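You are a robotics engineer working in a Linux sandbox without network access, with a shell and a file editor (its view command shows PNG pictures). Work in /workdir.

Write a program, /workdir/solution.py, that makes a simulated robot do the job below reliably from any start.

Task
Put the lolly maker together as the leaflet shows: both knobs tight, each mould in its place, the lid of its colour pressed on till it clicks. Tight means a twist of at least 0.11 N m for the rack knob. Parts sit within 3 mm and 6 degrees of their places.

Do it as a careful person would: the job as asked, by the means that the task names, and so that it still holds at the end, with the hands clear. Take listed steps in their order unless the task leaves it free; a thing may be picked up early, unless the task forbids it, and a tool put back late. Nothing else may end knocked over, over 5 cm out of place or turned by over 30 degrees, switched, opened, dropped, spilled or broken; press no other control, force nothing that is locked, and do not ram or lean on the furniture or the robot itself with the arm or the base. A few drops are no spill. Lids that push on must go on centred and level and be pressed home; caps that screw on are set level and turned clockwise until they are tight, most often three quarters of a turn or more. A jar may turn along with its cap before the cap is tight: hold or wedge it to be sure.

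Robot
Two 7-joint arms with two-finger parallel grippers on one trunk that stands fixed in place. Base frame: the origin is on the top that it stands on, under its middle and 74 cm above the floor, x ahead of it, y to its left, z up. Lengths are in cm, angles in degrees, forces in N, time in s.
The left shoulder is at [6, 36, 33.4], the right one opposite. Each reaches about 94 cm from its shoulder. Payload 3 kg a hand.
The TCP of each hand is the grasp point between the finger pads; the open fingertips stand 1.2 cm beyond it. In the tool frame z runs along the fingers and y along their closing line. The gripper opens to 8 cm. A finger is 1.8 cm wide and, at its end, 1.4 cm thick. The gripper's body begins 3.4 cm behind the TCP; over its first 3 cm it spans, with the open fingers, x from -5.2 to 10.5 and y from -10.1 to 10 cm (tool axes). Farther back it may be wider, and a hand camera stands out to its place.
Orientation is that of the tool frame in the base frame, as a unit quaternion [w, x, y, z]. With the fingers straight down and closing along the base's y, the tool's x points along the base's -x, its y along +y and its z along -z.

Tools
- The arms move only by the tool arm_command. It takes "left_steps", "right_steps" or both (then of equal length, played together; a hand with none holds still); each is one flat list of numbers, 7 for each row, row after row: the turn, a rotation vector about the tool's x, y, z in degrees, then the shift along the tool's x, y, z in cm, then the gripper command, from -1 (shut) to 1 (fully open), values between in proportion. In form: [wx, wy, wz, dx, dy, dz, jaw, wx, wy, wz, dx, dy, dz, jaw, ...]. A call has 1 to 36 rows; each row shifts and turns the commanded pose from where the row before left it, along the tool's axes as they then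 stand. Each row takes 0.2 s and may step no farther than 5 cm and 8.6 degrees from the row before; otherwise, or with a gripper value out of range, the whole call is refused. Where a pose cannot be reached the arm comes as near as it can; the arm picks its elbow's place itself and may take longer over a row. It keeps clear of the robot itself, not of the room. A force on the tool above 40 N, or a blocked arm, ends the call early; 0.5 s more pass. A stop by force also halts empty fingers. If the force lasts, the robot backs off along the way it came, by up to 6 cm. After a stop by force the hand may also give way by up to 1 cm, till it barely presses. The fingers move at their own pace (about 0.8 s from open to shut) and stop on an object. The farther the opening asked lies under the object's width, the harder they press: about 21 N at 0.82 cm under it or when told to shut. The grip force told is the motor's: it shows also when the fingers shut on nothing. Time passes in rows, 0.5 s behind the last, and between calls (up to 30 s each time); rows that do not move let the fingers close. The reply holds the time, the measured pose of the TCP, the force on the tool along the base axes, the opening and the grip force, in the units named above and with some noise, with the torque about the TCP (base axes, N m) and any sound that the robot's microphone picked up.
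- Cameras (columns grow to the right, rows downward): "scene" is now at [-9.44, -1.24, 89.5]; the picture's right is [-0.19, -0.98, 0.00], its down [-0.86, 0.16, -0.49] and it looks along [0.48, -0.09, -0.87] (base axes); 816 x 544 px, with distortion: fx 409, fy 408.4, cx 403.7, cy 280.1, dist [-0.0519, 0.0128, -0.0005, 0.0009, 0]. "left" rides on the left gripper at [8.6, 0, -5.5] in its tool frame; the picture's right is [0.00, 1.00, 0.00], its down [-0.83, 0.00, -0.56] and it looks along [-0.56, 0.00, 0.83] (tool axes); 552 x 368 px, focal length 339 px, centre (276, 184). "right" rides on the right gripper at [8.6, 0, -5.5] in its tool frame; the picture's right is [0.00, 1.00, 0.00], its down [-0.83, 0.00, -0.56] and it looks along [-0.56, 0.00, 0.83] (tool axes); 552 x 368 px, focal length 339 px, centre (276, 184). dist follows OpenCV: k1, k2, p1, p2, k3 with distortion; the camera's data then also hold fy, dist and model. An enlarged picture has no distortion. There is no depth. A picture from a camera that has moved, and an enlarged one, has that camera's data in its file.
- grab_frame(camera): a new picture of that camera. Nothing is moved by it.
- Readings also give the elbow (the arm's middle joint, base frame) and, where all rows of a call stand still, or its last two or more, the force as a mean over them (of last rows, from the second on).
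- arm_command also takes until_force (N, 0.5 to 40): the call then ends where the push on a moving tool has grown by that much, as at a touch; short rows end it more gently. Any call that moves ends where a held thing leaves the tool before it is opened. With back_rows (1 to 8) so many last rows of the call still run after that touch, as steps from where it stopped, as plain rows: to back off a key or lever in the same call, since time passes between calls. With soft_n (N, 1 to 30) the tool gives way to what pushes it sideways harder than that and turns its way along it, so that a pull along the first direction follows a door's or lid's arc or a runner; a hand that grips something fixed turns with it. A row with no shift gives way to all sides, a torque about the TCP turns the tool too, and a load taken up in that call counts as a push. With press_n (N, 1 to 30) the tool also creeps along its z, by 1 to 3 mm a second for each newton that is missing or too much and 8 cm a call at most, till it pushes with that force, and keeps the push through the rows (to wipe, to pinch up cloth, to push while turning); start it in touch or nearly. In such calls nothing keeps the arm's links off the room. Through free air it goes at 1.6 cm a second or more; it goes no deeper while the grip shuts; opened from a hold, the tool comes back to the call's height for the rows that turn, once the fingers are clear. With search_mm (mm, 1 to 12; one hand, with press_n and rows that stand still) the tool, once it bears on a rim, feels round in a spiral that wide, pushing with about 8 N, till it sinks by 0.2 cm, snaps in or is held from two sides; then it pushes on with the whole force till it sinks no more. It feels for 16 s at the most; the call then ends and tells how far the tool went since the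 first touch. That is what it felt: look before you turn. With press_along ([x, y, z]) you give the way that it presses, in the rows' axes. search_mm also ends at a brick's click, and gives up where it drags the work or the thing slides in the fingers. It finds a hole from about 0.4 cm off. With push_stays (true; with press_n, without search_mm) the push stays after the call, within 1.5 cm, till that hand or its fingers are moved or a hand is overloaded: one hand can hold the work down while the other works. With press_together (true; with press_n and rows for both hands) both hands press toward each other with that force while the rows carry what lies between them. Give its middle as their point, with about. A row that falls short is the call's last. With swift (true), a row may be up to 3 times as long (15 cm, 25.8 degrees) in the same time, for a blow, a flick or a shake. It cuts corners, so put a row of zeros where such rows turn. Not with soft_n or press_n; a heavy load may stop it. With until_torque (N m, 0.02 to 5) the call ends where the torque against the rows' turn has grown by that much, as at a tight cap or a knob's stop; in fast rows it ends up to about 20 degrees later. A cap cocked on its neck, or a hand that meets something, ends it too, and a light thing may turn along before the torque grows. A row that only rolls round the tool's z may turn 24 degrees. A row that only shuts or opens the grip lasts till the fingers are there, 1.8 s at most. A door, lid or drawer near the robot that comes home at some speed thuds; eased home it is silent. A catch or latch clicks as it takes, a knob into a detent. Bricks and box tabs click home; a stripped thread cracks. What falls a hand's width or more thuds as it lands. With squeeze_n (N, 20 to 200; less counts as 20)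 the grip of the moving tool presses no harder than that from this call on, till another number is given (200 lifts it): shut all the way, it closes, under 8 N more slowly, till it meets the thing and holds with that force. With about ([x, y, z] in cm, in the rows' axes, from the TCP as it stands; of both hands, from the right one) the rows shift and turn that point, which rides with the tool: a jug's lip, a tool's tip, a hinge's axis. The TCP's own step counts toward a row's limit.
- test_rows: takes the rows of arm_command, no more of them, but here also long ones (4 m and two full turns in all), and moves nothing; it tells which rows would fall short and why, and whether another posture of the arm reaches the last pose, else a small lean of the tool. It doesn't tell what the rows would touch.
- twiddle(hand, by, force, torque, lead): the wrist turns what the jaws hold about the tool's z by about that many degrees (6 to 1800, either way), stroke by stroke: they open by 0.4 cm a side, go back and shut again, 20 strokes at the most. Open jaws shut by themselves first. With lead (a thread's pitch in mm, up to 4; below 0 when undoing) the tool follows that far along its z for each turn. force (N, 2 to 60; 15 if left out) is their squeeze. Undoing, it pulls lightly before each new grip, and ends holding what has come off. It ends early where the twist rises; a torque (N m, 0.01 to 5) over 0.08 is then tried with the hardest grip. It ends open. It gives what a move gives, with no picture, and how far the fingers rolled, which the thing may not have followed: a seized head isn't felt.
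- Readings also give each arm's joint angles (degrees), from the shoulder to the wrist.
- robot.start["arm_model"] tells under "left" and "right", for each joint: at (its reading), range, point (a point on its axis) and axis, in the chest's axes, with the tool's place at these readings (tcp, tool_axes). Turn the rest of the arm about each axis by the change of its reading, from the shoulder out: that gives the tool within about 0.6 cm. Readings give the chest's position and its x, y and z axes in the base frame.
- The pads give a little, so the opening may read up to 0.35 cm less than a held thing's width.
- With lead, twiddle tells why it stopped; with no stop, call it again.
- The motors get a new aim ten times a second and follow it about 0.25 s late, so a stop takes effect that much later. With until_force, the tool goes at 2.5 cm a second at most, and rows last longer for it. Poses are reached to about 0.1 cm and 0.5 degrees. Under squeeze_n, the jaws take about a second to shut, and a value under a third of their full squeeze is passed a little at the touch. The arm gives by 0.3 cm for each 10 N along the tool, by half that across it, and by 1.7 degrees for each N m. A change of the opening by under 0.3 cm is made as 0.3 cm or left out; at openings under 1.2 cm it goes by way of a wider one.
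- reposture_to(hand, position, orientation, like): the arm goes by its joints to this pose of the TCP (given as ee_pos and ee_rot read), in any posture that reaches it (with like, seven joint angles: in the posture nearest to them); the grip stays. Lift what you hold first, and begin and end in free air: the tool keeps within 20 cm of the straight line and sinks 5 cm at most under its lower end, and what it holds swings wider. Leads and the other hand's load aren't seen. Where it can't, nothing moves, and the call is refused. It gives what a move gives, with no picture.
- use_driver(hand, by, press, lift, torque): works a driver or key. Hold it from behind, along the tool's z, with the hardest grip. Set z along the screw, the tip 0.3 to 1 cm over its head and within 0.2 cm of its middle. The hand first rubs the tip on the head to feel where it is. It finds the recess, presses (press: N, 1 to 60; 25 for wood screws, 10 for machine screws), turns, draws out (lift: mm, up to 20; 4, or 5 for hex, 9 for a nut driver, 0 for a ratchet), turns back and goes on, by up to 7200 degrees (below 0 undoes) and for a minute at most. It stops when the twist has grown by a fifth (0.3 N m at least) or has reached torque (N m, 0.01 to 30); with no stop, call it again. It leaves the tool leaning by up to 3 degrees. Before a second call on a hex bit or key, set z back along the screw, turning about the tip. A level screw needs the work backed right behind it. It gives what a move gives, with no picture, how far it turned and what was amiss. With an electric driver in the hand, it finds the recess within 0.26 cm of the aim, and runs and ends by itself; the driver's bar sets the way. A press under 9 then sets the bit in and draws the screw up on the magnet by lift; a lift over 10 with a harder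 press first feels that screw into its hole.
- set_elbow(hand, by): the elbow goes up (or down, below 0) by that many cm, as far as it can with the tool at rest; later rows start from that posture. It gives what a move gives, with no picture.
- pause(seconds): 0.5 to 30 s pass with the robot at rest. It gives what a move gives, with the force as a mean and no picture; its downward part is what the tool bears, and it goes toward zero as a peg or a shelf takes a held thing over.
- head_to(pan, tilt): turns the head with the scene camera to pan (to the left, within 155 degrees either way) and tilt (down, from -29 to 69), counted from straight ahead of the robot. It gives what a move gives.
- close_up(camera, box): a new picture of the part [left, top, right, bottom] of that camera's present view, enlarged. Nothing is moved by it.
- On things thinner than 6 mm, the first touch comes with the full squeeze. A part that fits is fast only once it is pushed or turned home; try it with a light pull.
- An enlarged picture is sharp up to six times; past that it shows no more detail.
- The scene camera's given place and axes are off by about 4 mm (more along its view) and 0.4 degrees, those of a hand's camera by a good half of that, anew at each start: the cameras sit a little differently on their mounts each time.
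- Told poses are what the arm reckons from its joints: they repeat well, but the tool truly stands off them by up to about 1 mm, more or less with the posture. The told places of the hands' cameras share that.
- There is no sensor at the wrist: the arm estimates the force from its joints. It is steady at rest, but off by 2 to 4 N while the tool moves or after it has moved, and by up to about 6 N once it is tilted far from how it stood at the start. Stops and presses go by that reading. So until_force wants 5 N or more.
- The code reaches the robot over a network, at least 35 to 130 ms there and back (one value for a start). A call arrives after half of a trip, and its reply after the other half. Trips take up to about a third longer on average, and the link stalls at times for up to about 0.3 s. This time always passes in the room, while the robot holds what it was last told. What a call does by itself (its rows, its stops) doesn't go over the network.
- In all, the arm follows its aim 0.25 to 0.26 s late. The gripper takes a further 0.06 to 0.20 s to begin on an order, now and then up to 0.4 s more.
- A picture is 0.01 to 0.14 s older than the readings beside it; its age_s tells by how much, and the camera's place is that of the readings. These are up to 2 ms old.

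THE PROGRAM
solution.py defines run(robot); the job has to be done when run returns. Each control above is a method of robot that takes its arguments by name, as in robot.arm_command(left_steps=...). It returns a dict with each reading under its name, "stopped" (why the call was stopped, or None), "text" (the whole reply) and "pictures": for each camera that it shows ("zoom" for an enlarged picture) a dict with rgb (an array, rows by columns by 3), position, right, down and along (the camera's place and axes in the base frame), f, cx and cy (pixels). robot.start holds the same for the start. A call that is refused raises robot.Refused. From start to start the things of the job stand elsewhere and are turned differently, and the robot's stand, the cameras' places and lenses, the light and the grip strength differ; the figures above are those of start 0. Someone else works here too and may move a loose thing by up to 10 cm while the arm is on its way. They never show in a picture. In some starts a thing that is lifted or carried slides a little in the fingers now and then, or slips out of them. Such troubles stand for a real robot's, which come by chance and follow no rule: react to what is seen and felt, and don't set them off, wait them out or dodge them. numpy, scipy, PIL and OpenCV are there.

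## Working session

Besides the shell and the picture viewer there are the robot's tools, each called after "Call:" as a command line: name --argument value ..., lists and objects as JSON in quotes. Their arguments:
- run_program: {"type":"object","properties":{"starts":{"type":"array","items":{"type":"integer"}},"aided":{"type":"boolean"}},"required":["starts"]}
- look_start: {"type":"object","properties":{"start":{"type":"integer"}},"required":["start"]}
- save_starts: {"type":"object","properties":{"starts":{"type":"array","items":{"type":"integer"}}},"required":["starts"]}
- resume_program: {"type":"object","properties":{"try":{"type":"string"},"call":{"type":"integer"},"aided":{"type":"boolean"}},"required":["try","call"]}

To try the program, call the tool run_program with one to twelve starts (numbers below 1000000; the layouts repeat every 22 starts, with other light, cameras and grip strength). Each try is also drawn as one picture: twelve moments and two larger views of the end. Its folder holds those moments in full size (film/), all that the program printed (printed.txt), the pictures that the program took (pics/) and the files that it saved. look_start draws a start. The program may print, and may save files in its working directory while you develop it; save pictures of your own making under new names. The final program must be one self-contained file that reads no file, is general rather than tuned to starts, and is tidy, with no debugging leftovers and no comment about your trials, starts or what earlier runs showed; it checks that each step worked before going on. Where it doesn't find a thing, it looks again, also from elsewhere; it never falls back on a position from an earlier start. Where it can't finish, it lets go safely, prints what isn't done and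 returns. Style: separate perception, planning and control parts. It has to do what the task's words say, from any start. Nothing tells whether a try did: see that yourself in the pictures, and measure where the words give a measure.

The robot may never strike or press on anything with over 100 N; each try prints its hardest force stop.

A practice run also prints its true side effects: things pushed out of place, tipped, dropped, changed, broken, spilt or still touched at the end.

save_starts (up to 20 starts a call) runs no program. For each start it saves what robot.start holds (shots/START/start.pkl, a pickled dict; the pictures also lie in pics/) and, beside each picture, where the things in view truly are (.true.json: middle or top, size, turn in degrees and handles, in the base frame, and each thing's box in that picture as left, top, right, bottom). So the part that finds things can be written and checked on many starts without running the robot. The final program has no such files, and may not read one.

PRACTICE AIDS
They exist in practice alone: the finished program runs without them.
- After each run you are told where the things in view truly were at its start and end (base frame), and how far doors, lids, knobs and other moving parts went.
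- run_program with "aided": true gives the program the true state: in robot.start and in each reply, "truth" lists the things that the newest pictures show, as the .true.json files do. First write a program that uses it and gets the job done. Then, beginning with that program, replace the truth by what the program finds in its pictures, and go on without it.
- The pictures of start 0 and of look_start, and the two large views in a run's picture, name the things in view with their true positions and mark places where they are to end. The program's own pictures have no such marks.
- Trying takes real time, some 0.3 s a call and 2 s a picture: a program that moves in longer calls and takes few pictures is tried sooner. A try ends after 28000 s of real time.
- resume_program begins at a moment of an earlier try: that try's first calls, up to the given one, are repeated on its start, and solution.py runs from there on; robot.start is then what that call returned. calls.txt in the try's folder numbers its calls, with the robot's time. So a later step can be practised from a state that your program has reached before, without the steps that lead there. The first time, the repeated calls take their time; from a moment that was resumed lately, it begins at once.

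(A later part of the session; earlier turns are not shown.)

```bash
cd /workdir && cat src/45_handler*
```

```text
# ======================================================================
# The job: handling the things
# ======================================================================

# For each kind: how far over its seat it first meets anything, may be let go, and may be seen to sit afterwards.
ENTRY = {"rack": STUD_TOP - POST_TOP, "knob": STUD_TOP - RACK_TOP, "mould": RACK_TOP - PLATE_TOP, "lid": 0.7}
SLACK = {"rack": 0.35, "knob": 1.1, "mould": 0.25, "lid": 0.45}
HIGHEST = {"rack": 0.6, "knob": 1.5, "mould": 0.45, "lid": 0.9}
NUDGES = [(0, 0, 0), *circle(0.17, 0, 6)[[0, 3, 1, 4, 2, 5]]]
STROKE, NOTCH, MOST_STROKES = 270, 18, 13    # a knob is turned notch by notch, and gripped anew after each stroke
TRIAL_LIFT = 3.4    # lifted by this much, a lid's stick is still in its mould and the mould still in the rack


class Handler:
    """Picks things up, passes them on, puts them in their places, screws and presses."""

    def __init__(self, scout, planner):
        self.scout, self.planner = scout, planner
        self.eyes, self.motion, self.arms, self.world = scout.eyes, scout.motion, scout.arms, scout.world
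        self.exits = {}    # for each hand that is down among the things, the shift that takes it out again
        self.grips, self.openings = {}, {}

    def hover(self, reach):
        """Travels to where the straight way to a pose begins, and comes to rest there."""
        self.motion.go(reach.hand, reach.q)
        self.openings[reach.hand] = reach.gap
        if reach.hand in self.world.held:
            self.arms.rest(reach.hand)
        else:
            self.arms.set_gap(reach.hand, reach.gap)

    def advance(self, hand, goal, way, force=7.0):
        """Goes straight in to the goal, or until it is stopped twice at one place; returns how far it stopped short."""
        arms, step, short = self.arms, 0.5, np.inf
        self.exits.setdefault(hand, (way, arms.pose(hand).p @ way))
        while True:
            stopped = arms.move(hand, goal, step, until_force=force)
            self.motion.check_grip(hand)
            if not stopped:
                arms.settle(hand, goal, 0.08, 0.5)
            step, before, short = 0.25, short, norm(goal.p - arms.pose(hand).p)
            log("  advance", hand, "short", goal.p - arms.pose(hand).p, "force", arms.force(hand))  #DEV
            if not stopped or short < 0.35 or short > before - 0.3:
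                return short

    def enter(self, hand, goal, way):
        """Brings an empty hand to the goal."""
        self.exits[hand] = way, self.arms.pose(hand).p @ way
        self.arms.move(hand, goal.shifted(way * min(5.0, (self.arms.pose(hand).p - goal.p) @ way)), 1.5)
        if self.advance(hand, goal, way) > 0.4:
            raise Trouble(f"the {hand} hand is stopped on its way in")

    def withdraw(self, hand):
        if hand in self.exits:
            way, level = self.exits.pop(hand)
            pose = self.arms.pose(hand)
            rise = max(level - pose.p @ way, 0.1)
            rows = self.arms.rows_to(hand, pose.shifted(min(rise, 2.0) * way), 0.5)
            rows += self.arms.rows_to(hand, pose.shifted(rise * way), 1.3, pose.shifted(min(rise, 2.0) * way))
            self.arms.play(hand, rows)
            self.motion.check_grip(hand)

    def let_go(self, hand, gap):
        self.world.held.pop(hand, None)
        self.arms.set_gap(hand, gap)
        self.withdraw(hand)

    def clear(self, hand):
        """Takes a hand out from among the things; an empty one opens first."""
        self.motion.check_grip(hand)
        if hand in self.exits and hand not in self.world.held:
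            self.arms.set_gap(hand, self.openings[hand])
        self.withdraw(hand)

    def close_on(self, hand, width, thing):
        """Shuts the fingers on a thing; a part of the stand that turns out not to be there is forgotten."""
        self.arms.set_gap(hand, 0)
        gap = self.arms.gap(hand)
        log("  closed", hand, "gap", gap, "for", width, "force", self.arms.force(hand))  #DEV
        if gap < width / 2 and thing in self.world.mounted:
            self.world.mounted.remove(thing)
        if not max(width - 0.55, EMPTY) < gap < width + 0.7:
            self.clear(hand)
            raise Trouble(f"the {hand} hand has missed the {thing}")

    def take(self, thing, reach):
        """Closes on a thing where the reach has it, and notes it as held."""
        hand, grip = reach.hand, reach.grip
        self.enter(hand, reach.tool, reach.way)
        self.close_on(hand, grip.width, thing)
        self.grips[hand] = grip
        self.world.held[hand] = replace(thing, pose=grip.holds, views=())

    def pick(self, thing, reach, seat, shunned):
        """Lifts a loose thing and returns the hand that holds it."""
        for tries_left in (2, 1, 0):
            log("pick", thing, thing.centre, "tilt", thing.pose.tilt, reach.hand, reach.grip.use, reach.grip.lean, reach.grip.width, reach.gap, "cost", reach.cost, reach.q)  #DEV
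            self.motion.park(other_hand(reach.hand))
            self.hover(reach)
            site, before = thing.pose.local(reach.tool.p), thing
            thing = self.scout.confirm(before, reach.hand, len(shunned) < 2)
            site = thing.pose(site if thing.kind == "rack" else site * Z) - before.pose(site if thing.kind == "rack" else site * Z)
            turned = norm(rotvec(before.pose.R.T @ thing.pose.R)) if thing.kind == "rack" else angle_between(thing.pose.axis, before.pose.axis)
            if not tries_left or (norm(site) < 0.35 and turned < (1.5 if thing.kind == "rack" else 4)):
                break
            reach = self.planner.pick(thing, seat, shunned)
            if not reach:
                raise Trouble(f"there is no grip on the {thing}")
        self.take(thing, replace(reach, tool=reach.tool.shifted(site)))
        self.world.loose.remove(thing)
        self.withdraw(reach.hand)
        _TAG[0] = "held"  #DEV
        self.scout.check_held(reach.hand, [self.eyes.look(reach.hand)])
        return reach.hand

    def pass_over(self, giver):
        """Passes a thing to the other hand; False if there is no way to."""
        world, arms, taker = self.world, self.arms, other_hand(giver)
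        q = self.planner.meeting(giver)
        if q is None:
            return False
        self.motion.park(taker)
        self.motion.go(giver, q)
        arms.rest(giver)
        _TAG[0] = "pass"  #DEV
        self.scout.check_held(giver, [self.eyes.look(giver)])
        for tries_left in (1, 0):
            reach = self.planner.take_over(giver, arms.joints(giver))
            if not reach:
                return False
            log("pass", arms.pose(giver).p, arms.joints(giver), reach.tool.p, reach.q, reach.cost)  #DEV
            self.hover(reach)
            self.motion.check_grip(giver)
            before = world.in_hand(giver, arms.pose(giver))
            self.scout.check_held(giver, [self.eyes.look(giver), self.eyes.look(taker, before.centre, 18)])
            thing = world.in_hand(giver, arms.pose(giver))
            if not tries_left or angle_between(thing.pose.axis, before.pose.axis) < 6:
                break
        rot = swing(reach.tool.axis, -thing.pose.axis) @ reach.tool.R
        self.grips[giver] = replace(self.grips[giver], use=MOVE)    # should the other hand miss it, it is put down
        self.take(thing, replace(reach, tool=Pose(thing.pose(reach.grip.tool.p), rot), way=thing.pose.axis))
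        tool = arms.pose(giver)
        self.exits[giver] = -tool.axis, 7 - tool.p @ tool.axis
        self.let_go(giver, arms.gap(giver) + 2.4)
        self.withdraw(taker)
        return True

    def set_down(self, hand):
        """Puts a held thing on a free part of the table and returns the place."""
        arms = self.arms
        reach = self.planner.set_down(hand, self.world.held[hand], self.grips[hand].width)
        if not reach:
            raise Trouble(f"there is no room to put the {self.world.held[hand]} down")
        log("set down", hand, reach.tool.p)  #DEV
        self.motion.park(other_hand(hand))
        self.hover(reach)
        self.advance(hand, reach.tool, Z, force=5.0)
        place = self.world.in_hand(hand, arms.pose(hand)).centre
        self.let_go(hand, reach.gap)
        return place

    def aim(self, hand, seat):
        """Looks, and returns the tool pose that puts the held thing in its seat, turned as it is now."""
        world = self.world
        _TAG[0] = "aim"  #DEV
        view = self.eyes.look(hand)
        self.motion.check_grip(hand)
        self.scout.check_stand(view)
        self.scout.check_held(hand, [view])
        thing, target = world.in_hand(hand, self.arms.pose(hand)), world.stand.pose @ seat
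        if thing.kind == "rack":
            target = target @ flat_pose(0, 0, 0, 180 * (thing.pose.R[:, 0] @ target.R[:, 0] < 0))
        else:
            target = Pose(target.p, swing(thing.pose.axis, Z) @ thing.pose.R)
        return tool_for(world.held[hand], target)

    def sight_stand(self, thing, reach, seat):
        """Looks at the stand from where the hand will bring a thing that is going to block its view."""
        placing = self.planner.place(reach.hand, thing.at(reach.grip.holds), seat, reach.grip.width, thing)
        if placing:
            self.motion.park(other_hand(reach.hand))
            self.hover(placing)
            _TAG[0] = "sight"  #DEV
            self.scout.check_stand(self.eyes.look(reach.hand))

    def place(self, hand, seat):
        """Puts the held thing in its seat and lets go; False if it cannot go there with this grip."""
        world, arms = self.world, self.arms
        for _ in range(3):
            reach = self.planner.place(hand, world.held[hand], seat, self.grips[hand].width)
            if not reach:
                return False
            log("place", hand, reach.tool.p, "tilt", 180 - reach.tool.tilt, reach.gap, "cost", reach.cost, reach.q)  #DEV
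            self.motion.park(other_hand(hand))
            self.hover(reach)
            goal = self.aim(hand, seat)
            if norm(goal.p - reach.tool.p) < 0.8 and norm(rotvec(goal.R.T @ reach.tool.R)) < 6:
                break
        self.put_in(hand, seat, goal, reach.gap)
        return True

    def put_in(self, hand, seat, goal, gap):
        """Lowers the held thing into its seat, presses it on if it is a lid, lets go and checks it."""
        thing, clicks = replace(self.world.held[hand], pose=seat), self.arms.clicks
        self.lower(hand, seat, goal)
        if thing.kind == "lid" and not thing.fast:
            self.press(hand, clicks)
        self.let_go(hand, gap)
        thing.fast |= thing.kind in ("rack", "mould") or (thing.kind == "lid" and self.arms.clicks > clicks)
        height = self.scout.check_seated(thing, hand)
        if height > HIGHEST[thing.kind] or (thing.kind == "knob" and height < -0.4):
            raise Trouble(f"the {thing} does not sit at the right height")
        self.world.mounted.append(thing)

    def lower(self, hand, seat, goal):
        """Lowers the held thing into its seat, with a fresh look just over it and small shifts if it sticks.

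        A thing that may have caught is never lifted out again, for the stand would come with it.
        """
        arms, kind = self.arms, self.world.held[hand].kind
        over = (ENTRY[kind] + 0.7) * Z
        self.exits.setdefault(hand, (Z, arms.pose(hand).p[2]))
        arms.move(hand, Pose((*goal.p[:2], arms.pose(hand).p[2]), goal.R), 1.0)
        if self.advance(hand, goal.shifted(over), Z) > 0.5:
            raise Trouble(f"the {kind} meets something over its place")
        goal, start = self.aim(hand, seat), over
        for nudge in NUDGES:
            arms.settle(hand, goal.shifted(start + nudge))
            height = self.sink(hand, goal.shifted(nudge), SLACK[kind])
            if height < SLACK[kind]:
                return
            start = (height + 0.35) * Z
        if kind != "knob" and height > ENTRY[kind] - 0.3:
            raise Trouble(f"the {kind} does not go into its place")

    def sink(self, hand, goal, slack):
        """Goes down to the goal, or until the held thing bears on something twice at one height; returns that height."""
        arms, heights = self.arms, [np.inf]
        while len(heights) < 5:
            pose = arms.pose(hand)
            near = Pose((*goal.p[:2], min(goal.p[2] + slack + 0.3, pose.p[2] - 0.05)), goal.R)
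            rows = arms.rows_to(hand, near, 0.35) + arms.rows_to(hand, goal.shifted(-0.1 * Z), 0.12, near)
            arms.play(hand, rows, until_force=5.5)
            self.motion.check_grip(hand)
            heights.append(arms.pose(hand).p[2] - goal.p[2])
            log("  sunk", arms.pose(hand).p - goal.p, "force", arms.force(hand))  #DEV
            if heights[-1] < slack or heights[-1] > heights[-2] - 0.15:
                break
        return heights[-1]

    def press(self, hand, clicks):
        """Presses down, ever harder until there has been a click."""
        arms = self.arms
        for force in (12, 20, 30):
            arms.play(hand, arms.still_rows(hand, 6), press_n=force, press_along=(-arms.pose(hand).R[2]).tolist())
            log("  press", force, arms.pose(hand).p, arms.force(hand))  #DEV
            if arms.clicks > clicks:
                break

    def reseat(self, lid):
        """Lifts a lid that has not clicked a little way: either its mould comes along, or it is pressed on afresh."""
        world, arms = self.world, self.arms
        at, seat = lid.pose((0, 0, 2.2)), lid.pose
        reach = cheapest(self.planner.at_stand(hand, at, range(0, 360, 15), 3.4) for hand in HANDS)
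        if not reach:
            raise Trouble(f"there is no way to the {lid}")
        hand = reach.hand
        self.motion.park(other_hand(hand))
        self.grasp_stand(reach, at, 1.45, lid)
        world.mounted.remove(lid)
        world.held[hand] = lid.at(arms.pose(hand).inverse() @ world.stand.pose @ seat)
        self.grips[hand] = Grip(PLACE, world.held[hand].pose.inverse(), 1.45, reach.gap, 0.0)
        arms.move(hand, arms.pose(hand).shifted(TRIAL_LIFT * Z), 0.5)
        goal = self.aim(hand, seat)
        world.held[hand].fast = self.scout.is_lifted(world.seated("mould", seat.shifted(-MOULD_HEIGHT * Z)), hand)
        self.put_in(hand, seat, goal, reach.gap)
        if not world.seated("lid", seat).fast:
            raise Trouble(f"the {lid} does not click")

    def grasp_stand(self, reach, at, width, thing):
        """Closes a hand on a part of the stand."""
        self.hover(reach)
        _TAG[0] = "grasp"  #DEV
        self.scout.check_stand(self.eyes.look(reach.hand))
        self.enter(reach.hand, Pose(self.world.stand.pose(at), reach.tool.R), Z)
        self.close_on(reach.hand, width, thing)

    def screw(self, knob):
        """Screws a knob down until it is tight, while the other hand holds the stand by the far end."""
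        world, arms = self.world, self.arms
        at = knob.pose((0, 0, FINGERTIP + 0.65))    # the turning fingers have to stay well over the rack
        far = vec(-knob.pose.p[0], 0, POST_TOP + 0.55)
        hold = self.planner.to_hold(far, at)
        if not hold:
            raise Trouble("the stand cannot be held")
        holder, hand = hold.hand, other_hand(hold.hand)
        self.motion.park(hand)
        self.grasp_stand(hold, far, KNOB_WIDTH, world.stand)
        reach = self.planner.to_knob(hand, at, arms.joints(holder))
        if not reach:
            self.motion.barred[holder].append(hold.q)
            raise Trouble("there is no way to the knob")
        log("screw", hand, reach.q, hold.q)  #DEV
        self.grasp_stand(reach, at, KNOB_WIDTH, knob)
        tight = self.wind_down(hand, knob)
        self.let_go(hand, reach.gap if arms.gap(hand) > EMPTY else 0)
        knob.fast = abs(self.scout.check_seated(knob, hand)) < 0.3 and tight
        self.let_go(holder, hold.gap)
        if not knob.fast:
            raise Trouble("the knob is not down and tight")

    def wind_down(self, hand, knob):
        """Turns the gripped knob until it stands still in the turning fingers; False if that does not come about.

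        The wrist feels twist too coarsely to tell when it is tight. But when the knob's corners prise
        the shut fingers apart, the twist is well over what is asked for. The stroke ends there,
        since a knob that goes on slipping walks out of the pads; a fresh grip confirms it.
        """
        arms, middle, prised = self.arms, self.arms.pose(hand).p, 0
        for _ in range(MOST_STROKES):
            arms.set_gap(hand, KNOB_WIDTH + 1.3)
            arms.roll(hand, -KNOB_FACET * round((arms.rolled(hand) + STROKE / 2 + 10) / KNOB_FACET))
            tool = arms.pose(hand)
            arms.settle(hand, Pose(middle, swing(tool.axis, -Z) @ tool.R), 0.08, 0.6)
            self.grip_flats(hand, knob)
            least = arms.gap(hand)
            for _ in range(STROKE // NOTCH):
                if arms.roll(hand, NOTCH) or arms.gap(hand) < KNOB_FLATS - 0.2:
                    return False
                log("    rolled", arms.gap(hand), arms.pose(hand).p - middle, arms.force(hand), arms.force(other_hand(hand)), arms.reply[hand + "_torque"][2], arms.joints(hand).round())  #DEV
                least = min(least, arms.gap(hand))
                if arms.gap(hand) > least + 0.09:
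                    prised += 1
                    break
            else:
                prised = 0
            if prised == 2:
                return True
        return False

    def grip_flats(self, hand, knob):
        """Shuts the fingers on two flats of a knob; the opening tells how far they are off, but not which way."""
        arms, off = self.arms, 0.0
        self.close_on(hand, KNOB_WIDTH, knob)
        for other_way in (False, True) * 2:
            if arms.gap(hand) < KNOB_FLATS + 0.05:
                break
            off = -2 * off if other_way else KNOB_FACET / 2 - np.degrees(np.arccos(min(arms.gap(hand) / KNOB_WIDTH, 1)))
            arms.set_gap(hand, KNOB_WIDTH + 1.0)
            arms.roll(hand, off)
            self.close_on(hand, KNOB_WIDTH, knob)
```

```bash
cd /workdir && cat src/50_job* src/05_things*
```

```text
# ======================================================================
# The job: the leaflet's steps
# ======================================================================

@dataclass(eq=False)
class Step:
    kind: str
    colour: str
    seat: Pose      # in the stand's frame
    name: str
    failures: int = 0
    shunned: list = field(default_factory=list)    # the tool poses of grips that came to nothing

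    def takes(self, thing):
        return (thing.kind, thing.colour) == (self.kind, self.colour)


def leaflet_steps(plan):
    places = [f"{row} {column}" for row in ("back", "front") for column in ("left", "middle", "right")]
    steps = [Step("rack", "blue", Pose((0, 0, POST_TOP)), "the rack")]
    steps += [Step("knob", "blue", Pose((*stud, RACK_TOP)), f"the {side} knob") for stud, side in zip(STUDS, ("left", "right"))]
    for kind, z in (("mould", PLATE_TOP), ("lid", PLATE_TOP + MOULD_HEIGHT)):
        steps += [Step(kind, colour, Pose((*seat, z)), f"the {colour} {kind} at the {place}")
                  for colour, seat, place in zip(plan, SEATS, places)]
    return steps


class Job:
    PATIENCE = 10    # failures allowed in one step

    def __init__(self, robot):
        self.arms, self.world = Arms(robot), World()
        self.motion = Motion(self.arms, self.world)
        self.scout, self.planner = Scout(Eyes(self.arms), self.motion), Planner(self.motion)
        self.handler = Handler(self.scout, self.planner)
        self.steps, self.doubtful = [], None

    def left_to_do(self):
        seated = [self.world.seated(step.kind, step.seat) for step in self.steps]
        return [step for step, thing in zip(self.steps, seated) if not (thing and thing.fast)]

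    def run(self):
        self.scout.get_bearings()
        self.steps = leaflet_steps(self.scout.plan)
        self.survey()
        for _ in range(3):
            if not self.work_through():
                return
            _TAG[0] = "audit"  #DEV
            self.survey([self.world.stand.centre + 5 * Z])
            log("AUDIT", [step.name for step in self.left_to_do()])  #DEV

    def work_through(self):
        """Does the steps that are left, in their order; False if there are none, or if one keeps failing."""
        if not self.left_to_do():
            return False
        while self.left_to_do():
            step = self.left_to_do()[0]
            log("STEP", step.name)  #DEV
            try:
                self.work_on(step)
            except MISHAPS as trouble:
                print(f"Trouble with {step.name}: {trouble}.")
                log("TROUBLE", trouble, "" if isinstance(trouble, Trouble) else __import__("traceback").format_exc())  #DEV
                step.failures += 1
                if step.failures > self.PATIENCE:
                    return False
                self.recover(step)
        return True

    def work_on(self, step):
        """Takes one step a stage further."""
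        world, handler = self.world, self.handler
        seated, self.motion.leeway = world.seated(step.kind, step.seat), 0.0
        if world.held:
            self.deliver(step, next(iter(world.held)))
        elif seated:
            self.doubtful = world.on_stand(seated).centre
            (handler.screw if step.kind == "knob" else handler.reseat)(seated)
        else:
            self.fetch(step)

    def picks(self, step, things):
        """The ways to pick up a part for a step, or else something that is in the way: (thing, reach, seat)."""
        world, planner = self.world, self.planner

        def ways_to(candidates, seat):
            reaches = [(thing, planner.pick(thing, seat, step.shunned), seat) for thing in candidates]
            return [choice for choice in reaches if choice[1]]

        strays = ways_to([thing for thing in world.loose if world.is_on_stand(thing) and thing not in things], None)
        direct = strays or ways_to(things, step.seat)
        cost = min((reach.cost for _, reach, _ in direct), default=np.inf)
        if strays or cost < AWKWARD:
            return direct
        return ways_to([other for thing in things for other in planner.in_the_way(thing, cost - 1.5)], None) or direct

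    def fetch(self, step):
        """Makes the easiest of the picks for a step."""
        world = self.world
        things = [thing for thing in world.loose if step.takes(thing)]
        self.doubtful = things[0].centre if things else None
        for self.motion.leeway in (0.0, 1.2, 2.4, 3.6):
            choices = self.picks(step, things)
            if choices:
                break
        else:
            raise Trouble(f"there is no grip on any {step.kind} for it" if things else f"no {step.kind} for it is to be found")
        thing, reach, seat = min(choices, key=lambda choice: choice[1].cost - 30 * world.is_on_stand(choice[0]))
        if thing.kind == "rack" and seat:
            self.doubtful = world.stand.centre
            self.handler.sight_stand(thing, reach, seat)
        self.doubtful = thing.centre
        try:
            hand = self.handler.pick(thing, reach, seat, step.shunned)
        except Trouble:
            step.shunned.append(reach.tool)
            raise
        self.doubtful = None
        if seat is None:
            self.put_aside(step, hand)

    def deliver(self, step, hand):
        """Brings a held thing to its place, by way of the other hand or of the table if its grip asks for that."""
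        handler, held = self.handler, self.world.held[hand]
        use = handler.grips[hand].use if step.takes(held) else MOVE
        self.doubtful = self.world.stand.pose(step.seat.p)
        if not ((use == PLACE and handler.place(hand, step.seat)) or (use == PASS and handler.pass_over(hand))):
            self.put_aside(step, hand)

    def put_aside(self, step, hand):
        step.failures += 1
        self.survey([self.handler.set_down(hand)])
        if step.failures > self.PATIENCE:
            raise Trouble("the parts have been moved about too often")

    def clear_hands(self):
        for hand in HANDS:
            try:
                self.handler.clear(hand)
            except Trouble as trouble:
                print(f"While clearing the hands: {trouble}.")

    def survey(self, doubtful=(), thorough=False):
        """Looks round, and notes any loose part that turns out to sit in its place."""
        world = self.world
        self.scout.survey(doubtful, thorough)
        for step, thing in itertools.product(self.steps, list(world.loose)):
            off = (world.stand.pose @ step.seat).local(thing.pose.p)
            if (step.takes(thing) and not world.seated(step.kind, step.seat) and thing.pose.tilt < 8
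                    and norm(off[:2]) < 0.4 and abs(off[2]) < SLACK[step.kind] + 0.15):
                world.loose.remove(thing)
                world.mounted.append(Thing(step.kind, step.colour, step.seat, fast=step.kind in ("rack", "mould")))

    def recover(self, step):
        self.clear_hands()
        lost = not any(map(step.takes, [*self.world.loose, *self.world.held.values()])) and step.failures > 1
        try:
            self.survey([] if self.doubtful is None else [self.doubtful], lost)
        except MISHAPS as trouble:
            print(f"While looking round: {trouble}.")
            log("TROUBLE looking", trouble, "" if isinstance(trouble, Trouble) else __import__("traceback").format_exc())  #DEV

    def finish(self):
        """Puts down whatever is still held and takes the hands well clear."""
        self.clear_hands()
        for hand in HANDS:
            try:
                if hand in self.world.held:
                    self.handler.set_down(hand)
                self.motion.park(hand)
            except Trouble as trouble:
                print(f"While finishing: {trouble}.")


def run(robot):
    job = Job(robot)
    _begin(robot, job)  #DEV
    try:
        job.run()
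    except MISHAPS as trouble:
        print(f"Giving up: {trouble}.")
        log("GIVING UP", __import__("traceback").format_exc())  #DEV
    job.finish()
    left = [step.name for step in job.left_to_do()] if job.steps else ["the whole job"]
    print(f"Not done: {', '.join(left)}." if left else "The lolly maker is put together.")


# The things of the job, each in its own frame.
HOME = Pose()
COLOURS = ("red", "yellow", "green")
PLATE_TOP, POST_TOP, STUD_TOP, RACK_THICK = 0.8, 4.0, 6.0, 0.8
RACK_TOP = POST_TOP + RACK_THICK
STUDS = [(-10.8, 0.0), (10.8, 0.0)]
SEATS = [(x, y) for y in (2.9, -2.9) for x in (-5.6, 0.0, 5.6)]
BORE = 1.66
MOULD_HEIGHT, KNOB_HEIGHT, KNOB_CHAMFER, HANDLE_TOP, STICK_END = 6.6, 1.5, 0.3, 3.4, -4.8
KNOB_WIDTH, KNOB_FLATS, KNOB_FACET = 2.64, 2.44, 45    # across its corners, across its flats, degrees between flats
TRAY_TOP, TRAY_HALF, TRAY_RIM, HOLDER_TOP = 0.8, vec(13.5, 13.0), 0.8, 5.6
CLUTTER_TOP = HOLDER_TOP + HANDLE_TOP + 0.8
LEAFLET_SIZE, LEAFLET_LEAN = (42.0, 29.7), 30.0
LEAFLET_FACE = Pose((0, 0, 0.5), turn(X, 90 - LEAFLET_LEAN))


def upright_at(x, y):
    return Pose((x, y, 0))


SOLIDS = {
    "mould": [Cone(HOME, 0, 1.29, MOULD_HEIGHT, 1.8)],
    "lid": [Cone(HOME, 0.4, 0.73, HANDLE_TOP, 0.73), Cone(HOME, 0, 2.1, 0.4, 2.1), Cone(HOME, -0.6, 1.42, 0, 1.52),
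            box_between((-0.5, -0.2, STICK_END), (0.5, 0.2, -0.6))],
    "knob": [Cone(HOME, KNOB_CHAMFER, 1.31, KNOB_HEIGHT, 1.31), Cone(HOME, 0, 0.75, KNOB_CHAMFER, 1.31)],
    "rack": [box_between((-8.4, -5.4, 0), (8.4, 5.4, RACK_THICK)), box_between((-10.8, -1.2, 0), (10.8, 1.2, RACK_THICK)),
             *(Cone(upright_at(*at), 0, 1.34, RACK_THICK, 1.34) for at in STUDS)],
    "stand": [box_between((-12.5, -5.8, 0), (12.5, 5.8, PLATE_TOP)),
              *(Cone(upright_at(*at), PLATE_TOP, 1.1, POST_TOP, 0.9) for at in STUDS),
              *(Cone(upright_at(*at), POST_TOP, 0.3, STUD_TOP, 0.3) for at in STUDS)],
    "tray": [box_between((*-TRAY_HALF, 0), (*TRAY_HALF, TRAY_TOP))],
    "holders": [box_between((-10.0, y - 1.6, TRAY_TOP), (10.0, y + 1.6, HOLDER_TOP)) for y in (0.0, 7.5)],
    "leaflet": [box_between((-21.0, 0, -0.4), (21.0, 29.7, 0)).moved(LEAFLET_FACE),
                box_between((-21.0, 0, 0), (21.0, 18.8, 0.5)), box_between((-15.0, 8.0, 0), (15.0, 17.0, 14.0))],
}
SKIN = {kind: np.vstack([solid.surface(0.6) for solid in SOLIDS[kind]]) for kind in ("mould", "lid", "knob", "rack")}
MIDDLE = {"mould": MOULD_HEIGHT / 2, "lid": -0.7, "knob": KNOB_HEIGHT / 2}


@dataclass(eq=False)
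class Thing:
    kind: str
    colour: str
    pose: Pose
    views: tuple = ()    # the views in which it was found
    fast: bool = False    # screwed tight, or clicked on

    @property
    def solids(self):
        return [solid.moved(self.pose) for solid in SOLIDS[self.kind]]

    @property
    def centre(self):
        return self.pose((0, 0, MIDDLE.get(self.kind, 0)))

    def at(self, pose):
        return replace(self, pose=pose)

    def __str__(self):
        return f"{self.colour} {self.kind}" if self.colour in COLOURS else self.kind


def solids_of(things):
    return [solid for thing in things for solid in thing.solids]
```

```bash
cd /workdir && cat runs/035_start129/printed.txt | head -30; grep -n "STEP\|TROUBLE\|pick \|set down\|seated\|sunk\|held " runs/035_start129/log.txt | cut -c1-200 | head -90
```

```text
Trouble with the right knob: the knob does not sit at the right height.
Trouble with the right knob: the parts have been moved about too often.
Not done: the right knob, the red mould at the back left, the yellow mould at the back middle, the green mould at the back right, the green mould at the front left, the red mould at the front middle, the yellow mould at the front right, the red lid at the back left, the yellow lid at the back middle, the green lid at the back right, the green lid at the front left, the red lid at the front middle, the yellow lid at the front right.
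37:[170] STEP the rack
39:[200] pick rack [22.21, -17.28, 1.74] tilt 0.0 left place 0 2.68 4.2 cost 4.54 [42.01, 22.74, 27.21, 122.61, -16.64, 38.14, 35.69]
44:[213]   held [0.14, 0.01, -0.06] [0.22, 0.33, -0.09] sup 0.97 0.26 gap 2.66
45:[213] STEP the rack
49:[218]   held [0.0, 0.0, -0.05] [0.0, 0.19, 0.14] sup 0.9 0.26 gap 2.66
53:[223]   held [0.01, -0.0, 0.02] [0.03, -0.03, -0.02] sup 0.89 0.26 gap 2.66
55:[231]   sunk [0.01, 0.02, 0.01] force [0.7, -0.9, -0.9]
57:[234]   seated rack [0.06, -0.03, 0.0] tilt 0.59 sup 0.98 0.69
58:[234] STEP the left knob
59:[234] pick knob [83.01, 23.51, 1.55] tilt 0.0 left place 0 2.64 4.84 cost 3.85 [13.42, 57.42, -7.33, 58.45, 6.83, 64.51, 7.23]
64:[251]   held [0.01, 0.0, 0.01] [-0.01, -0.02, 0.0] sup 0.79 0.48 gap 2.63
65:[251] STEP the left knob
68:[262]   held [-0.03, -0.0, -0.02] [0.0, 0.53, 0.0] sup 1.0 0.49 gap 2.63
71:[269]   held [-0.02, -0.0, -0.0] [0.01, -0.34, 0.0] sup 1.0 0.4 gap 2.63
73:[273]   sunk [-0.02, -0.03, 0.62] force [0.0, -0.7, 0.4]
75:[277]   seated knob [0.0, -0.01, 0.59] tilt 0.07 sup 1.0 0.52
76:[277] STEP the left knob
220:[468]   seated knob [-0.03, 0.0, 0.02] tilt 0.09 sup 1.0 0.52
221:[473] STEP the right knob
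222:[473] pick knob [65.19, 36.58, 0.92] tilt 15.06 left place 0 2.64 4.84 cost 3.87 [-27.66, 23.25, 25.22, 124.42, 7.57, 27.16, -67.53]
225:[486] pick knob [65.18, 36.59, 0.75] tilt 0.0 left place -16 2.64 4.84 cost 3.8 [-30.62, 23.86, 28.17, 124.66, 6.65, 26.34, -66.83]
230:[500]   held [0.02, 0.0, 0.06] [0.0, -2.07, -0.0] sup 0.81 0.48 gap 2.44
231:[500] STEP the right knob
234:[504]   held [-0.36, -0.0, -0.01] [0.01, -19.34, -0.0] sup 1.0 0.45 gap 2.44
237:[508]   held [0.0, -0.0, -0.15] [0.0, -0.39, 0.0] sup 0.32 0.22 gap 2.44
240:[513]   held [0.0, 0.0, 0.0] [0.0, 0.0, 0.0] sup 0.0 0.03 gap 2.44
242:[517]   sunk [-0.0, 0.01, 1.03] force [0.5, 0.0, -0.3]
244:[521]   seated knob [0.0, -0.0, -0.74] tilt 0.05 sup 0.64 0.32
245:[521] TROUBLE the knob does not sit at the right height 
267:[531] STEP the right knob
268:[531] pick knob [59.41, 12.42, 1.32] tilt 89.9 left pass 100 2.64 4.84 cost 16.67 [-2.35, 22.97, 26.62, 123.64, -33.15, 32.59, -107.85]
273:[551]   held [0.08, -0.0, 0.02] [-0.0, -0.64, 0.0] sup 0.93 0.16 gap 2.44
274:[551] STEP the right knob
275:[551] set down left [40.61, 13.84, 2.42]
297:[593] STEP the right knob
298:[593] pick knob [40.63, 13.52, 1.24] tilt 88.62 right pass -85 2.64 4.84 cost 8.86 [25.51, 30.39, 31.87, 111.63, -24.11, 47.59, -17.72]
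303:[617]   held [0.13, 0.0, 0.0] [-0.0, 2.38, -0.0] sup 0.69 0.41 gap 2.44
304:[617] STEP the right knob
305:[617] set down right [40.41, 13.97, 1.65]
327:[656] STEP the right knob
328:[656] pick knob [40.32, 14.07, 1.34] tilt 88.57 right pass 85 2.64 4.84 cost 8.8 [12.3, 34.2, 44.49, 114.06, -29.2, 43.55, -62.31]
333:[680]   held [0.09, 0.0, 0.02] [0.0, -0.78, -0.0] sup 0.78 0.42 gap 2.44
334:[680] STEP the right knob
335:[680] set down right [40.65, 13.73, 1.67]
358:[720] STEP the right knob
359:[720] pick knob [40.63, 13.74, 1.25] tilt 89.79 left pass 85 2.64 4.84 cost 8.74 [-13.83, 1.26, 46.52, 150.69, -3.61, 33.18, -189.65]
365:[736]   held [-0.03, -0.0, 0.01] [-0.0, 0.57, 0.0] sup 0.55 0.25 gap 2.44
366:[736] STEP the right knob
367:[736] set down left [40.61, 13.95, 1.67]
389:[784] STEP the right knob
390:[784] pick knob [40.62, 13.96, 1.23] tilt 90.05 right pass -85 2.64 4.84 cost 8.97 [27.1, 31.21, 31.03, 109.7, -24.37, 49.84, -18.03]
395:[808]   held [0.12, 0.0, -0.0] [-0.0, 2.24, -0.0] sup 0.69 0.41 gap 2.44
396:[808] STEP the right knob
397:[808] set down right [40.41, 13.97, 1.64]
419:[848] STEP the right knob
420:[848] pick knob [40.36, 13.84, 1.32] tilt 89.75 right pass -85 2.64 4.84 cost 8.98 [19.89, 32.03, 38.81, 112.68, -33.71, 47.38, -56.63]
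425:[872]   held [0.04, 0.0, 0.01] [0.0, -0.04, -0.0] sup 0.89 0.41 gap 2.44
426:[872] STEP the right knob
427:[872] set down right [40.48, 13.91, 1.67]
449:[907] STEP the right knob
450:[907] pick knob [40.48, 13.99, 1.36] tilt 89.98 right pass -85 2.64 4.84 cost 9.0 [20.43, 32.23, 38.39, 112.13, -33.7, 47.74, -55.94]
455:[931]   held [0.07, 0.0, 0.03] [0.0, -0.39, -0.0] sup 0.89 0.41 gap 2.44
456:[931] STEP the right knob
457:[931] set down right [40.45, 13.93, 1.69]
479:[967] STEP the right knob
480:[967] pick knob [40.41, 13.92, 1.31] tilt 90.45 right pass -85 2.64 4.84 cost 9.03 [20.72, 32.04, 38.19, 112.25, -34.0, 47.9, -55.83]
485:[989]   held [0.02, 0.0, 0.01] [-0.0, -0.17, -0.0] sup 0.89 0.42 gap 2.44
486:[989] STEP the right knob
487:[989] set down right [40.49, 13.9, 1.67]
510:[1024] STEP the right knob
511:[1024] pick knob [40.4, 13.95, 1.33] tilt 90.13 right pass -85 2.64 4.84 cost 9.01 [20.41, 32.12, 38.46, 112.33, -33.91, 47.7, -56.36]
516:[1046]   held [0.05, 0.0, 0.01] [-0.0, 0.35, -0.0] sup 0.84 0.42 gap 2.44
517:[1046] STEP the right knob
518:[1046] set down right [40.47, 13.92, 1.66]
540:[1083] STEP the right knob
541:[1083] pick knob [40.47, 13.93, 1.34] tilt 90.02 right pass -85 2.64 4.84 cost 9.0 [20.31, 32.16, 38.48, 112.29, -33.8, 47.67, -56.27]
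546:[1107]   held [0.06, 0.0, 0.04] [0.0, -1.3, 0.0] sup 0.89 0.42 gap 2.44
547:[1107] STEP the right knob
548:[1107] set down right [40.46, 13.92, 1.7]
572:[1145] TROUBLE the parts have been moved about too often 
```

```bash
cd /workdir && cat src/25_grips*
```

```text
# ======================================================================
# Planning: grips and ways to them
# ======================================================================

# What a grip is good for: putting the thing in its place, passing it to the other hand, or only moving it.
PLACE, PASS, MOVE = "place", "pass", "move"
DETOUR = {PLACE: 2.0, PASS: 6.0, MOVE: 14.0}
AWKWARD = 26.0    # a pick that costs more than this is made only if nothing better can be had


@dataclass(eq=False)
class Grip:
    """A way to hold a thing."""
    use: str
    tool: Pose      # in the thing's frame
    width: float
    gap: float      # the opening on the way there
    cost: float
    lean: float = 0.0
    skew: Pose = HOME    # how far the hand comes askew; the pads square the thing up as they close

    @property
    def holds(self):
        """The thing's pose in the closed hand."""
        return self.skew @ self.tool.inverse()


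def grips_across(use, site, width, leans, spares, backs=(0.0,), cost=0.0):
    """Grips that close across a thing's axis, at the height site(lean), from all round."""
    return [Grip(use, Pose((0, 0, site(lean)), pointing_down(roll, lean)) @ Pose((0, 0, -back)), width, width + spare,
                 cost + abs(lean) / 14 * (use == PLACE) + (spares[0] - spare) + 2.5 * back, lean)
            for lean in sorted({*leans, *(-lean for lean in leans)})
            for roll in range(0, 360, 15) for spare in spares for back in backs]


def tips_at(height):
    """The site at which the lowest corner of a leaning finger comes down to the height."""
    return lambda lean: height + FINGERTIP * np.cos(np.radians(lean)) + 0.9 * abs(np.sin(np.radians(lean)))


def grips_along(radius, z, width, gaps, nods=(0,), twists=(0,), cost=1.0):
    """Grips that close along a thing's axis, for a thing that lies in a narrow place."""
    grips = []
    for roll, side, gap, nod, twist in itertools.product(range(0, 360, 15), (-90, 90), gaps, nods, twists):
        square = Pose(direction(roll) * radius + z * Z, turn(Z, roll) @ turn(Y, -90) @ turn(Z, side))
        skew = Pose(R=turn(X, nod) @ turn(Z, twist))
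        grips.append(Grip(MOVE, square @ skew, width, gap, cost + (abs(nod) + abs(twist)) / 20 + gaps[0] - gap, skew=skew))
    return grips


def grips_askew(grips, angles):
    """The same grips, turned round the upright of a thing that lies on its side, for where nothing else has room."""
    askew = []
    for grip, angle in itertools.product(grips, angles):
        skew = Pose(R=turn(unit(grip.tool.axis * (1, 1, 0)) @ grip.tool.R, angle))
        askew.append(replace(grip, tool=grip.tool @ skew, skew=skew, gap=grip.gap + abs(angle) / 15, cost=grip.cost + abs(angle) / 10))
    return askew


SIDEWAYS = (85, 100, 115, 130, 145, 160, 180)
GRIPS = {
    "rack": [Grip(PLACE, Pose((x, y, 0.9), pointing_down(yaw, lean)), 2.68, 4.2, abs(lean) / 7 + (yaw * y < 0), lean)
             for x in (-2.8, 2.8) for y in (-2.9, 2.9) for yaw in (-90, 90) for lean in (0, -10, 10, -20, 20)],
    "knob": [*grips_across(PLACE, tips_at(0.25), KNOB_WIDTH, (0, 8, 16, 26, 36, 48), (2.2, 1.2), (0.0, 0.3)),
             *grips_across(PASS, lambda lean: 0.9, KNOB_WIDTH, SIDEWAYS[:5], (2.2, 1.2), (0.3, 0.7, 1.0))],
    "mould": [*grips_across(PLACE, tips_at(4.5), 3.35, (0, 10, 20, 32), (2.0, 1.1)),
              *grips_across(PLACE, lambda lean: 5.6, 3.35, (45, 58), (2.0, 1.1), (0.0, 0.3), 4.0),
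              *grips_across(PASS, lambda lean: 1.7, 2.8, SIDEWAYS, (2.2, 1.2), (0.1, 0.45)),
              *grips_across(MOVE, lambda lean: 4.0, 3.1, (45, 58, 72, 85), (2.2, 1.2), (0.0, 0.4)),
              *grips_askew(grips_across(MOVE, lambda lean: 1.8, 3.1, (115, 130, 137), (1.2,), (0.6,)), (-32, -20, 20, 32)),
              *grips_askew(grips_across(MOVE, lambda lean: 4.4, 3.5, (45, 60), (1.2,), (0.6,)), (-32, -20, 20, 32)),
              *grips_along(1.45, MOULD_HEIGHT / 2, MOULD_HEIGHT, (8.0,))],
    "lid": [*grips_across(PLACE, tips_at(0.95), 1.45, (0, 10, 20, 32), (2.2, 1.2)),
            *grips_across(PASS, lambda lean: -3.2, 0.5, SIDEWAYS, (2.4, 1.4)),
            *grips_across(PASS, lambda lean: -4.2, 0.5, SIDEWAYS, (2.4, 1.4), (0.0, 0.5), 1.0),
            *grips_across(PASS, lambda lean: -2.3, 0.5, SIDEWAYS[:4], (2.4, 1.4), (0.0, 0.6), 1.0),
            *grips_across(PASS, lambda lean: -0.15, 4.2, SIDEWAYS[:3], (1.6, 1.0), cost=4.0),
            *grips_across(MOVE, lambda lean: 2.4, 1.45, (45, 60, 75, 90, 105), (2.0, 1.0), (0.0, 0.5)),
            *grips_along(2.2, -0.1, 1.0, (3.0, 2.4), (0, -12, 12, -24, 24), (0, -20, 20)),
            *grips_along(2.65, -0.05, 0.7, (2.8,), (0, -12, 12, -20, 20), (0, -20, 20), 3.0)],
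}
FINGER_POINTS = np.vstack([box.surface(0.7) for box in finger_boxes(1e-3)])
BODY_POINTS = np.vstack([box.surface(1.3) for box in HAND_BODY])
HAND_POINTS = np.vstack([FINGER_POINTS, BODY_POINTS[BODY_POINTS[:, 2] > -9]])
HAND_SIDES = np.outer(np.sign(HAND_POINTS[:, 1]) * (np.arange(len(HAND_POINTS)) < len(FINGER_POINTS)), Y)


def squeeze_cost(tools, gaps, way, solids, floors):
    """What it costs that the open hand passes near things on its way to each pose; infinite if it would touch."""
    points = np.array([tool(HAND_POINTS + gap / 2 * HAND_SIDES) for tool, gap in zip(tools, gaps)])
    room = np.where(points[..., 2].min(1) > 0.08, 1.0, 0.0)
    for back in (0, 0.7, 1.5, 2.5, 4, 6):
        alive = np.flatnonzero(room > 0.15)
        if len(alive):
            passing = points[alive] + back * way
            room[alive] = (np.minimum(room[alive], distance_to(solids, passing, 1.0).min(1))
                           * (distance_to(floors, passing, 0.5).min(1) > 0.08))
    return np.where(room > 0.15, 1.2 / np.maximum(room, 0.1) - 1.2, np.inf)


def tool_for(held, target):
    """The tool pose that puts a held thing at the target, or a little over it if the fingers would meet the rack."""
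    tool = target @ held.pose.inverse()
    lack = RACK_TOP + 0.2 - tool(FINGER_POINTS)[:, 2].min()
    return tool if held.kind == "rack" else tool.shifted(np.clip(lack, 0, 0.7) * Z)


@dataclass
class Reach:
    """How one hand gets to a pose: it travels to the posture q and goes straight on from there."""
    hand: str
    index: int
    tool: Pose
    gap: float
    way: np.ndarray
    q: np.ndarray
    cost: float
    grip: Grip = None


def cheapest(choices):
    return min((choice for choice in choices if choice), key=lambda choice: choice.cost, default=None)


class Planner:
    """Chooses grips, and poses for putting things down and for passing them from hand to hand."""

    def __init__(self, motion):
        self.motion, self.world, self.arms = motion, motion.world, motion.arms

    def reach(self, hand, tools, gaps, costs, things, way=Z, load=None, other_q=None, extra=None):
        """The cheapest way for a hand to any of the tool poses, or None.

        The hand comes against the direction way, with the load if there is one. The other arm is
        parked, or stands at other_q; extra(reach) gives any further cost of a way.
        """
        floors = [thing for thing in things if thing.kind == "tray" or (thing.kind == "rack" and thing.fast)]
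        solids, floors = solids_of(thing for thing in things if thing not in floors), solids_of(floors)
        solids += self.world.backdrop
        if other_q is not None:
            other = other_hand(hand)
            solids += hand_boxes(self.arms.chains[other].pose(other_q), self.arms.gap(other))
        space = self.motion.space(hand, Motion.PARKED if other_q is None else other_q, load)
        costs = np.array(costs, float)
        for batch in np.array_split(np.arange(len(tools)), len(tools) // 200 + 1) if len(tools) else ():
            costs[batch] += squeeze_cost([tools[k] for k in batch], np.take(gaps, batch), way, solids, floors)
        order, best = [k for k in np.argsort(costs, kind="stable") if np.isfinite(costs[k])], None
        while order and not (best and best.cost < costs[order[0]] + 2.5):
            batch, order = order[:40], order[40:]
            index, q, effort = space.postures([tools[k] for k in batch], self.arms.joints(hand), travelling=False)
            if not len(q):
                continue
            index, (hover, cramp) = np.take(batch, index), self._hover(space, q, way)
            for cost, k, q in sorted(zip(costs[index] + effort + cramp, index, hover), key=lambda entry: entry[0]):
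                if cost >= (best.cost if best else np.inf):
                    break
                reach = Reach(hand, k, tools[k], gaps[k], way, q, cost)
                reach.cost += extra(reach) if extra else 0.0
                best = cheapest([best, np.isfinite(reach.cost) and reach])
        return best

    @staticmethod
    def _hover(space, q, way):
        """Backs each posture away until the arm has room to travel, or as far as it can; and what that costs."""
        hover, cost = q.copy(), np.full(len(q), np.inf)
        lack, follows = np.full(len(q), 5.0), np.ones(len(q), bool)
        for _ in range(7):
            q, solved = space.chain.shifted(q, np.minimum(lack, 5)[:, None] * way)
            (room, height), margin = space.rooms(q), space.chain.margin(q)
            follows &= solved
            lack = np.maximum(2.5 - np.minimum(room, height), 0)
            now = np.where(follows & (room > 1.2) & (margin > 2.5), lack + 8 / (margin + 1), np.inf)
            hover[now < cost], cost = q[now < cost], np.minimum(now, cost)
            if (lack * follows).max() < 0.3:
                break
        return hover, cost

    def pick(self, thing, seat=None, shunned=()):
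        """The way to the best grip on a loose thing that is to go to the seat, or just elsewhere; or None."""
        frame = thing.pose if thing.kind == "rack" else axis_pose(thing.pose.p, thing.pose.axis)
        grips = [grip for grip in GRIPS[thing.kind] if (frame.R @ grip.tool.axis)[2] < -0.62]
        tools = [frame @ grip.tool for grip in grips]
        costs = [grip.cost + DETOUR[grip.use] + (grip.use != PLACE) * angle_between(tool.axis, -Z) / 15
                 + 4 * abs(tool.R[2, 1]) + 3 * sum(norm(tool.R - old.R).max() < 0.4 for old in shunned)
                 for grip, tool in zip(grips, tools)]
        things = self.world.others(thing) + [thing] * (thing.kind != "rack")
        placings = {}

        @cache
        def is_out_of_reach(hand, index):
            near_foot = norm((tools[index].p - self.arms.chains[hand].shoulder)[:2]) < 20
            return near_foot and self.arms.would_meet_itself(hand, tools[index])

        def further_cost(reach):
            return np.inf if is_out_of_reach(reach.hand, reach.index) else placing_cost(reach.hand, grips[reach.index])

        def placing_cost(hand, grip):
            if grip.use != PLACE or not grip.lean or seat is None:
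                return 0.0
            key = hand, grip if thing.kind == "rack" else grip.lean
            if key not in placings:
                placings[key] = self.place(hand, thing.at(grip.holds), seat, grip.width, without=thing)
            return min(placings[key].cost - DETOUR[PLACE] if placings[key] else np.inf, DETOUR[MOVE])

        def along(way):
            skin = thing.pose(SKIN[thing.kind])
            room = distance_to(solids_of(self.world.others(thing)), skin + np.arange(9)[:, None, None] * way, 0.3).min(1)
            cost = 8 * (room.min() < room[0] - 0.3) + 2 * (way[2] < 1) * max(9 - self.world.table.room(thing.centre + 12 * way), 3)
            return cheapest(self.reach(hand, tools, [grip.gap for grip in grips], np.add(costs, cost), things, way,
                                       extra=further_cost) for hand in HANDS)

        best = along(Z)
        if not best or best.cost > AWKWARD:
            best = cheapest([best, *(along(direction(heading, 35)) for heading in range(0, 360, 60))])
        return best and replace(best, grip=grips[best.index])

    def in_the_way(self, thing, limit):
        """The loose things that bar the grip which would serve if the thing lay alone, if it costs less than the limit."""
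        alone = copy.copy(self.motion)
        alone.world = copy.copy(self.world)
        alone.world.loose = [thing]
        reach = Planner(alone).pick(thing)
        if not reach or reach.cost > limit:
            return []
        swept = [box for back in (0, 3, 6) for box in hand_boxes(reach.tool.shifted(back * reach.way), reach.gap)]
        rooms = {other: distance_to(swept, other.pose(SKIN[other.kind])).min() for other in self.world.loose if other is not thing}
        return [other for other, room in rooms.items() if room < np.clip(min(rooms.values()) + 0.1, 0.2, 5)]

    def place(self, hand, held, seat, width, without=None):
        """The way to bring a held thing to its seat on the stand, turned as suits the hand; or None."""
        rolls = (0, 180) if held.kind == "rack" else range(0, 360, 10)
        spares = (1.5,) if held.kind == "rack" else (1.4, 0.8)
        choices = [(tool_for(held, self.world.stand.pose @ seat @ flat_pose(0, 0, 0, roll)), width + spare,
                    spares[0] - spare) for roll in rolls for spare in spares]
        return self.reach(hand, *zip(*choices), self.world.others(without), load=held)

    def free_spots(self, radius, solids):
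        """The spots on the table, or else on a tray, that leave room for this radius; the handiest first, with costs."""
        world = self.world
        spots = world.table.grid(3, 8)
        inside = np.max([np.full(len(spots), -99.0)] + [(TRAY_HALF - np.abs(tray.pose.local(spots)[:, :2])).min(1)
                                                        for tray in world.fixtures if tray.kind == "tray"], 0)
        spots[:, 2] = TRAY_TOP * (inside > 0)
        low, high = (distance_to(solids, spots + z * Z, 20) for z in (0.5, 7))
        costs = ((np.maximum(radius + 6 - low, 0) + np.maximum(13 - high, 0)) / 2 + 5 * (inside > 0)
                 + norm(spots - world.stand.pose.p) / 12 + np.maximum(30 - norm(spots), 0) / 3)
        free = [k for k in np.argsort(costs) if low[k] > radius + 1.5 and abs(inside[k]) > radius + 1 and spots[k, 0] > 12]
        return spots[free], costs[free]

    def set_down(self, hand, held, width):
        """The way to put a held thing on a free spot, upright or else level if the grip allows it; or None."""
        things, skin = self.world.others(), held.pose(SKIN[held.kind])
        solids = solids_of(thing for thing in things if thing.kind != "tray") + MAST + self.world.backdrop
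        axis = held.pose.axis
        rightings = [(swing(axis, -Z), 7 * (held.kind == "lid")), (np.eye(3), 4),
                     (swing(axis, axis * (1, 1, 0)), 1 if held.kind == "mould" else 9)]
        rots = [(pointing_down(yaw) @ righting, cost) for yaw in range(0, 360, 45) for righting, cost in rightings]
        poses = [(Pose(-(rot @ held.centre) * (1, 1, 0) - min((skin @ rot[2]).min(), (FINGER_POINTS @ rot[2]).min() - 0.2) * Z,
                       rot), cost) for rot, cost in rots if rot[2, 2] < -0.5]
        spots, costs = self.free_spots(min(norm(skin - held.centre).max(), 6.0), solids)
        for first in range(0, len(spots), 24):
            choices = [(pose.shifted(spots[k]), width + 1.5, costs[k] + cost)
                       for k in range(len(spots))[first:first + 24:2] for pose, cost in poses
                       if distance_to(solids, pose(skin[::5]) + spots[k], 2).min() > 1]
            reach = choices and self.reach(hand, *zip(*choices), things, load=held)
            if reach:
                return reach
        return None

    def take_over(self, giver, giver_q):
        """The way for the other hand to take what the giver holds, or None."""
        held = self.world.held[giver]
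        thing = held.at(self.arms.chains[giver].pose(giver_q) @ held.pose)
        grips = [grip for grip in GRIPS[thing.kind] if grip.use == PLACE and not grip.lean]
        best = self.reach(other_hand(giver), [thing.pose @ grip.tool for grip in grips], [grip.gap for grip in grips],
                          [grip.cost for grip in grips], self.world.others() + [thing], thing.pose.axis, other_q=giver_q)
        return best and replace(best, grip=grips[best.index])

    def meeting(self, giver):
        """The posture in which the giver offers its thing to the other hand, or None."""
        world, chains, held = self.world, self.arms.chains, self.world.held[giver]
        across = unit(chains[other_hand(giver)].shoulder - chains[giver].shoulder)
        middle = (chains["left"].shoulder + chains["right"].shoulder) / 2 * (1, 1, 0)
        tools, costs = [], []
        for ahead, aside, height, yaw, pitch in itertools.product((38, 46), (-5, 5), (7, 11, 16), range(0, 360, 30),
                                                                  (0, -20, 20, -40, 40, -60, 60, -80, 80)):
            rot = pointing_down(yaw, pitch)
            axis, place = rot @ held.pose.axis, middle + vec(ahead, aside, world.ceiling + height)
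            if axis[2] > -0.1 and axis @ across > 0.6 * norm(axis[:2]):
                tools.append(Pose(place - rot @ held.centre, rot))
                costs.append(height / 5 + (abs(pitch) / 60) ** 2 + (angle_between(axis, Z) / 60) ** 2 - axis @ across
                             + max(12 - world.table.room(place), 0) / 4)
        if not tools:
            return None
        order, offers = np.argsort(costs)[:160], []
        for cost, q in self.motion.choices(giver, [tools[k] for k in order], np.take(costs, order))[:30]:
            found = len(offers) < 5 and self.take_over(giver, q)
            if found:
                offers.append((cost + found.cost, q))
        return min(offers, key=lambda offer: offer[0])[1] if offers else None

    def at_stand(self, hand, at, yaws, gap, **options):
        """The way for an empty hand, fingers down, to a point of the stand."""
        tools = [self.world.stand.pose @ Pose(at, pointing_down(yaw)) for yaw in yaws]
        return self.reach(hand, tools, [gap] * len(tools), [0.0] * len(tools), self.world.others(), **options)

    def to_knob(self, hand, at, holder_q):
        """The way for a hand to a knob, with room for its wrist to roll, while the other arm holds the stand."""
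        chain = self.arms.chains[hand]
        middle = (chain.low[6] + chain.high[6]) / 2
        return self.at_stand(hand, at, range(0, 360, 60), 4.4, other_q=holder_q,
                             extra=lambda reach: (abs(reach.q[6] - middle) / 60) ** 2)

    def to_hold(self, lug, at):
        """The way for one hand to hold the stand by a lug, such that the other can get to the knob; or None."""
        def knob_cost(hold):
            chain = self.arms.chains[hold.hand]
            reach = self.to_knob(other_hand(hold.hand), at, chain.shifted(hold.q, hold.tool.p - chain.pose(hold.q).p)[0][0])
            return reach.cost if reach else np.inf

        leans = (0, 12, 24)
        tools = [self.world.stand.pose @ Pose(lug, pointing_down(180 * (lug[0] > 0), -lean)) for lean in leans]
        return cheapest(self.reach(hand, tools, [4.2] * len(tools), np.divide(leans, 8), self.world.others(), extra=knob_cost)
                        for hand in HANDS)
```

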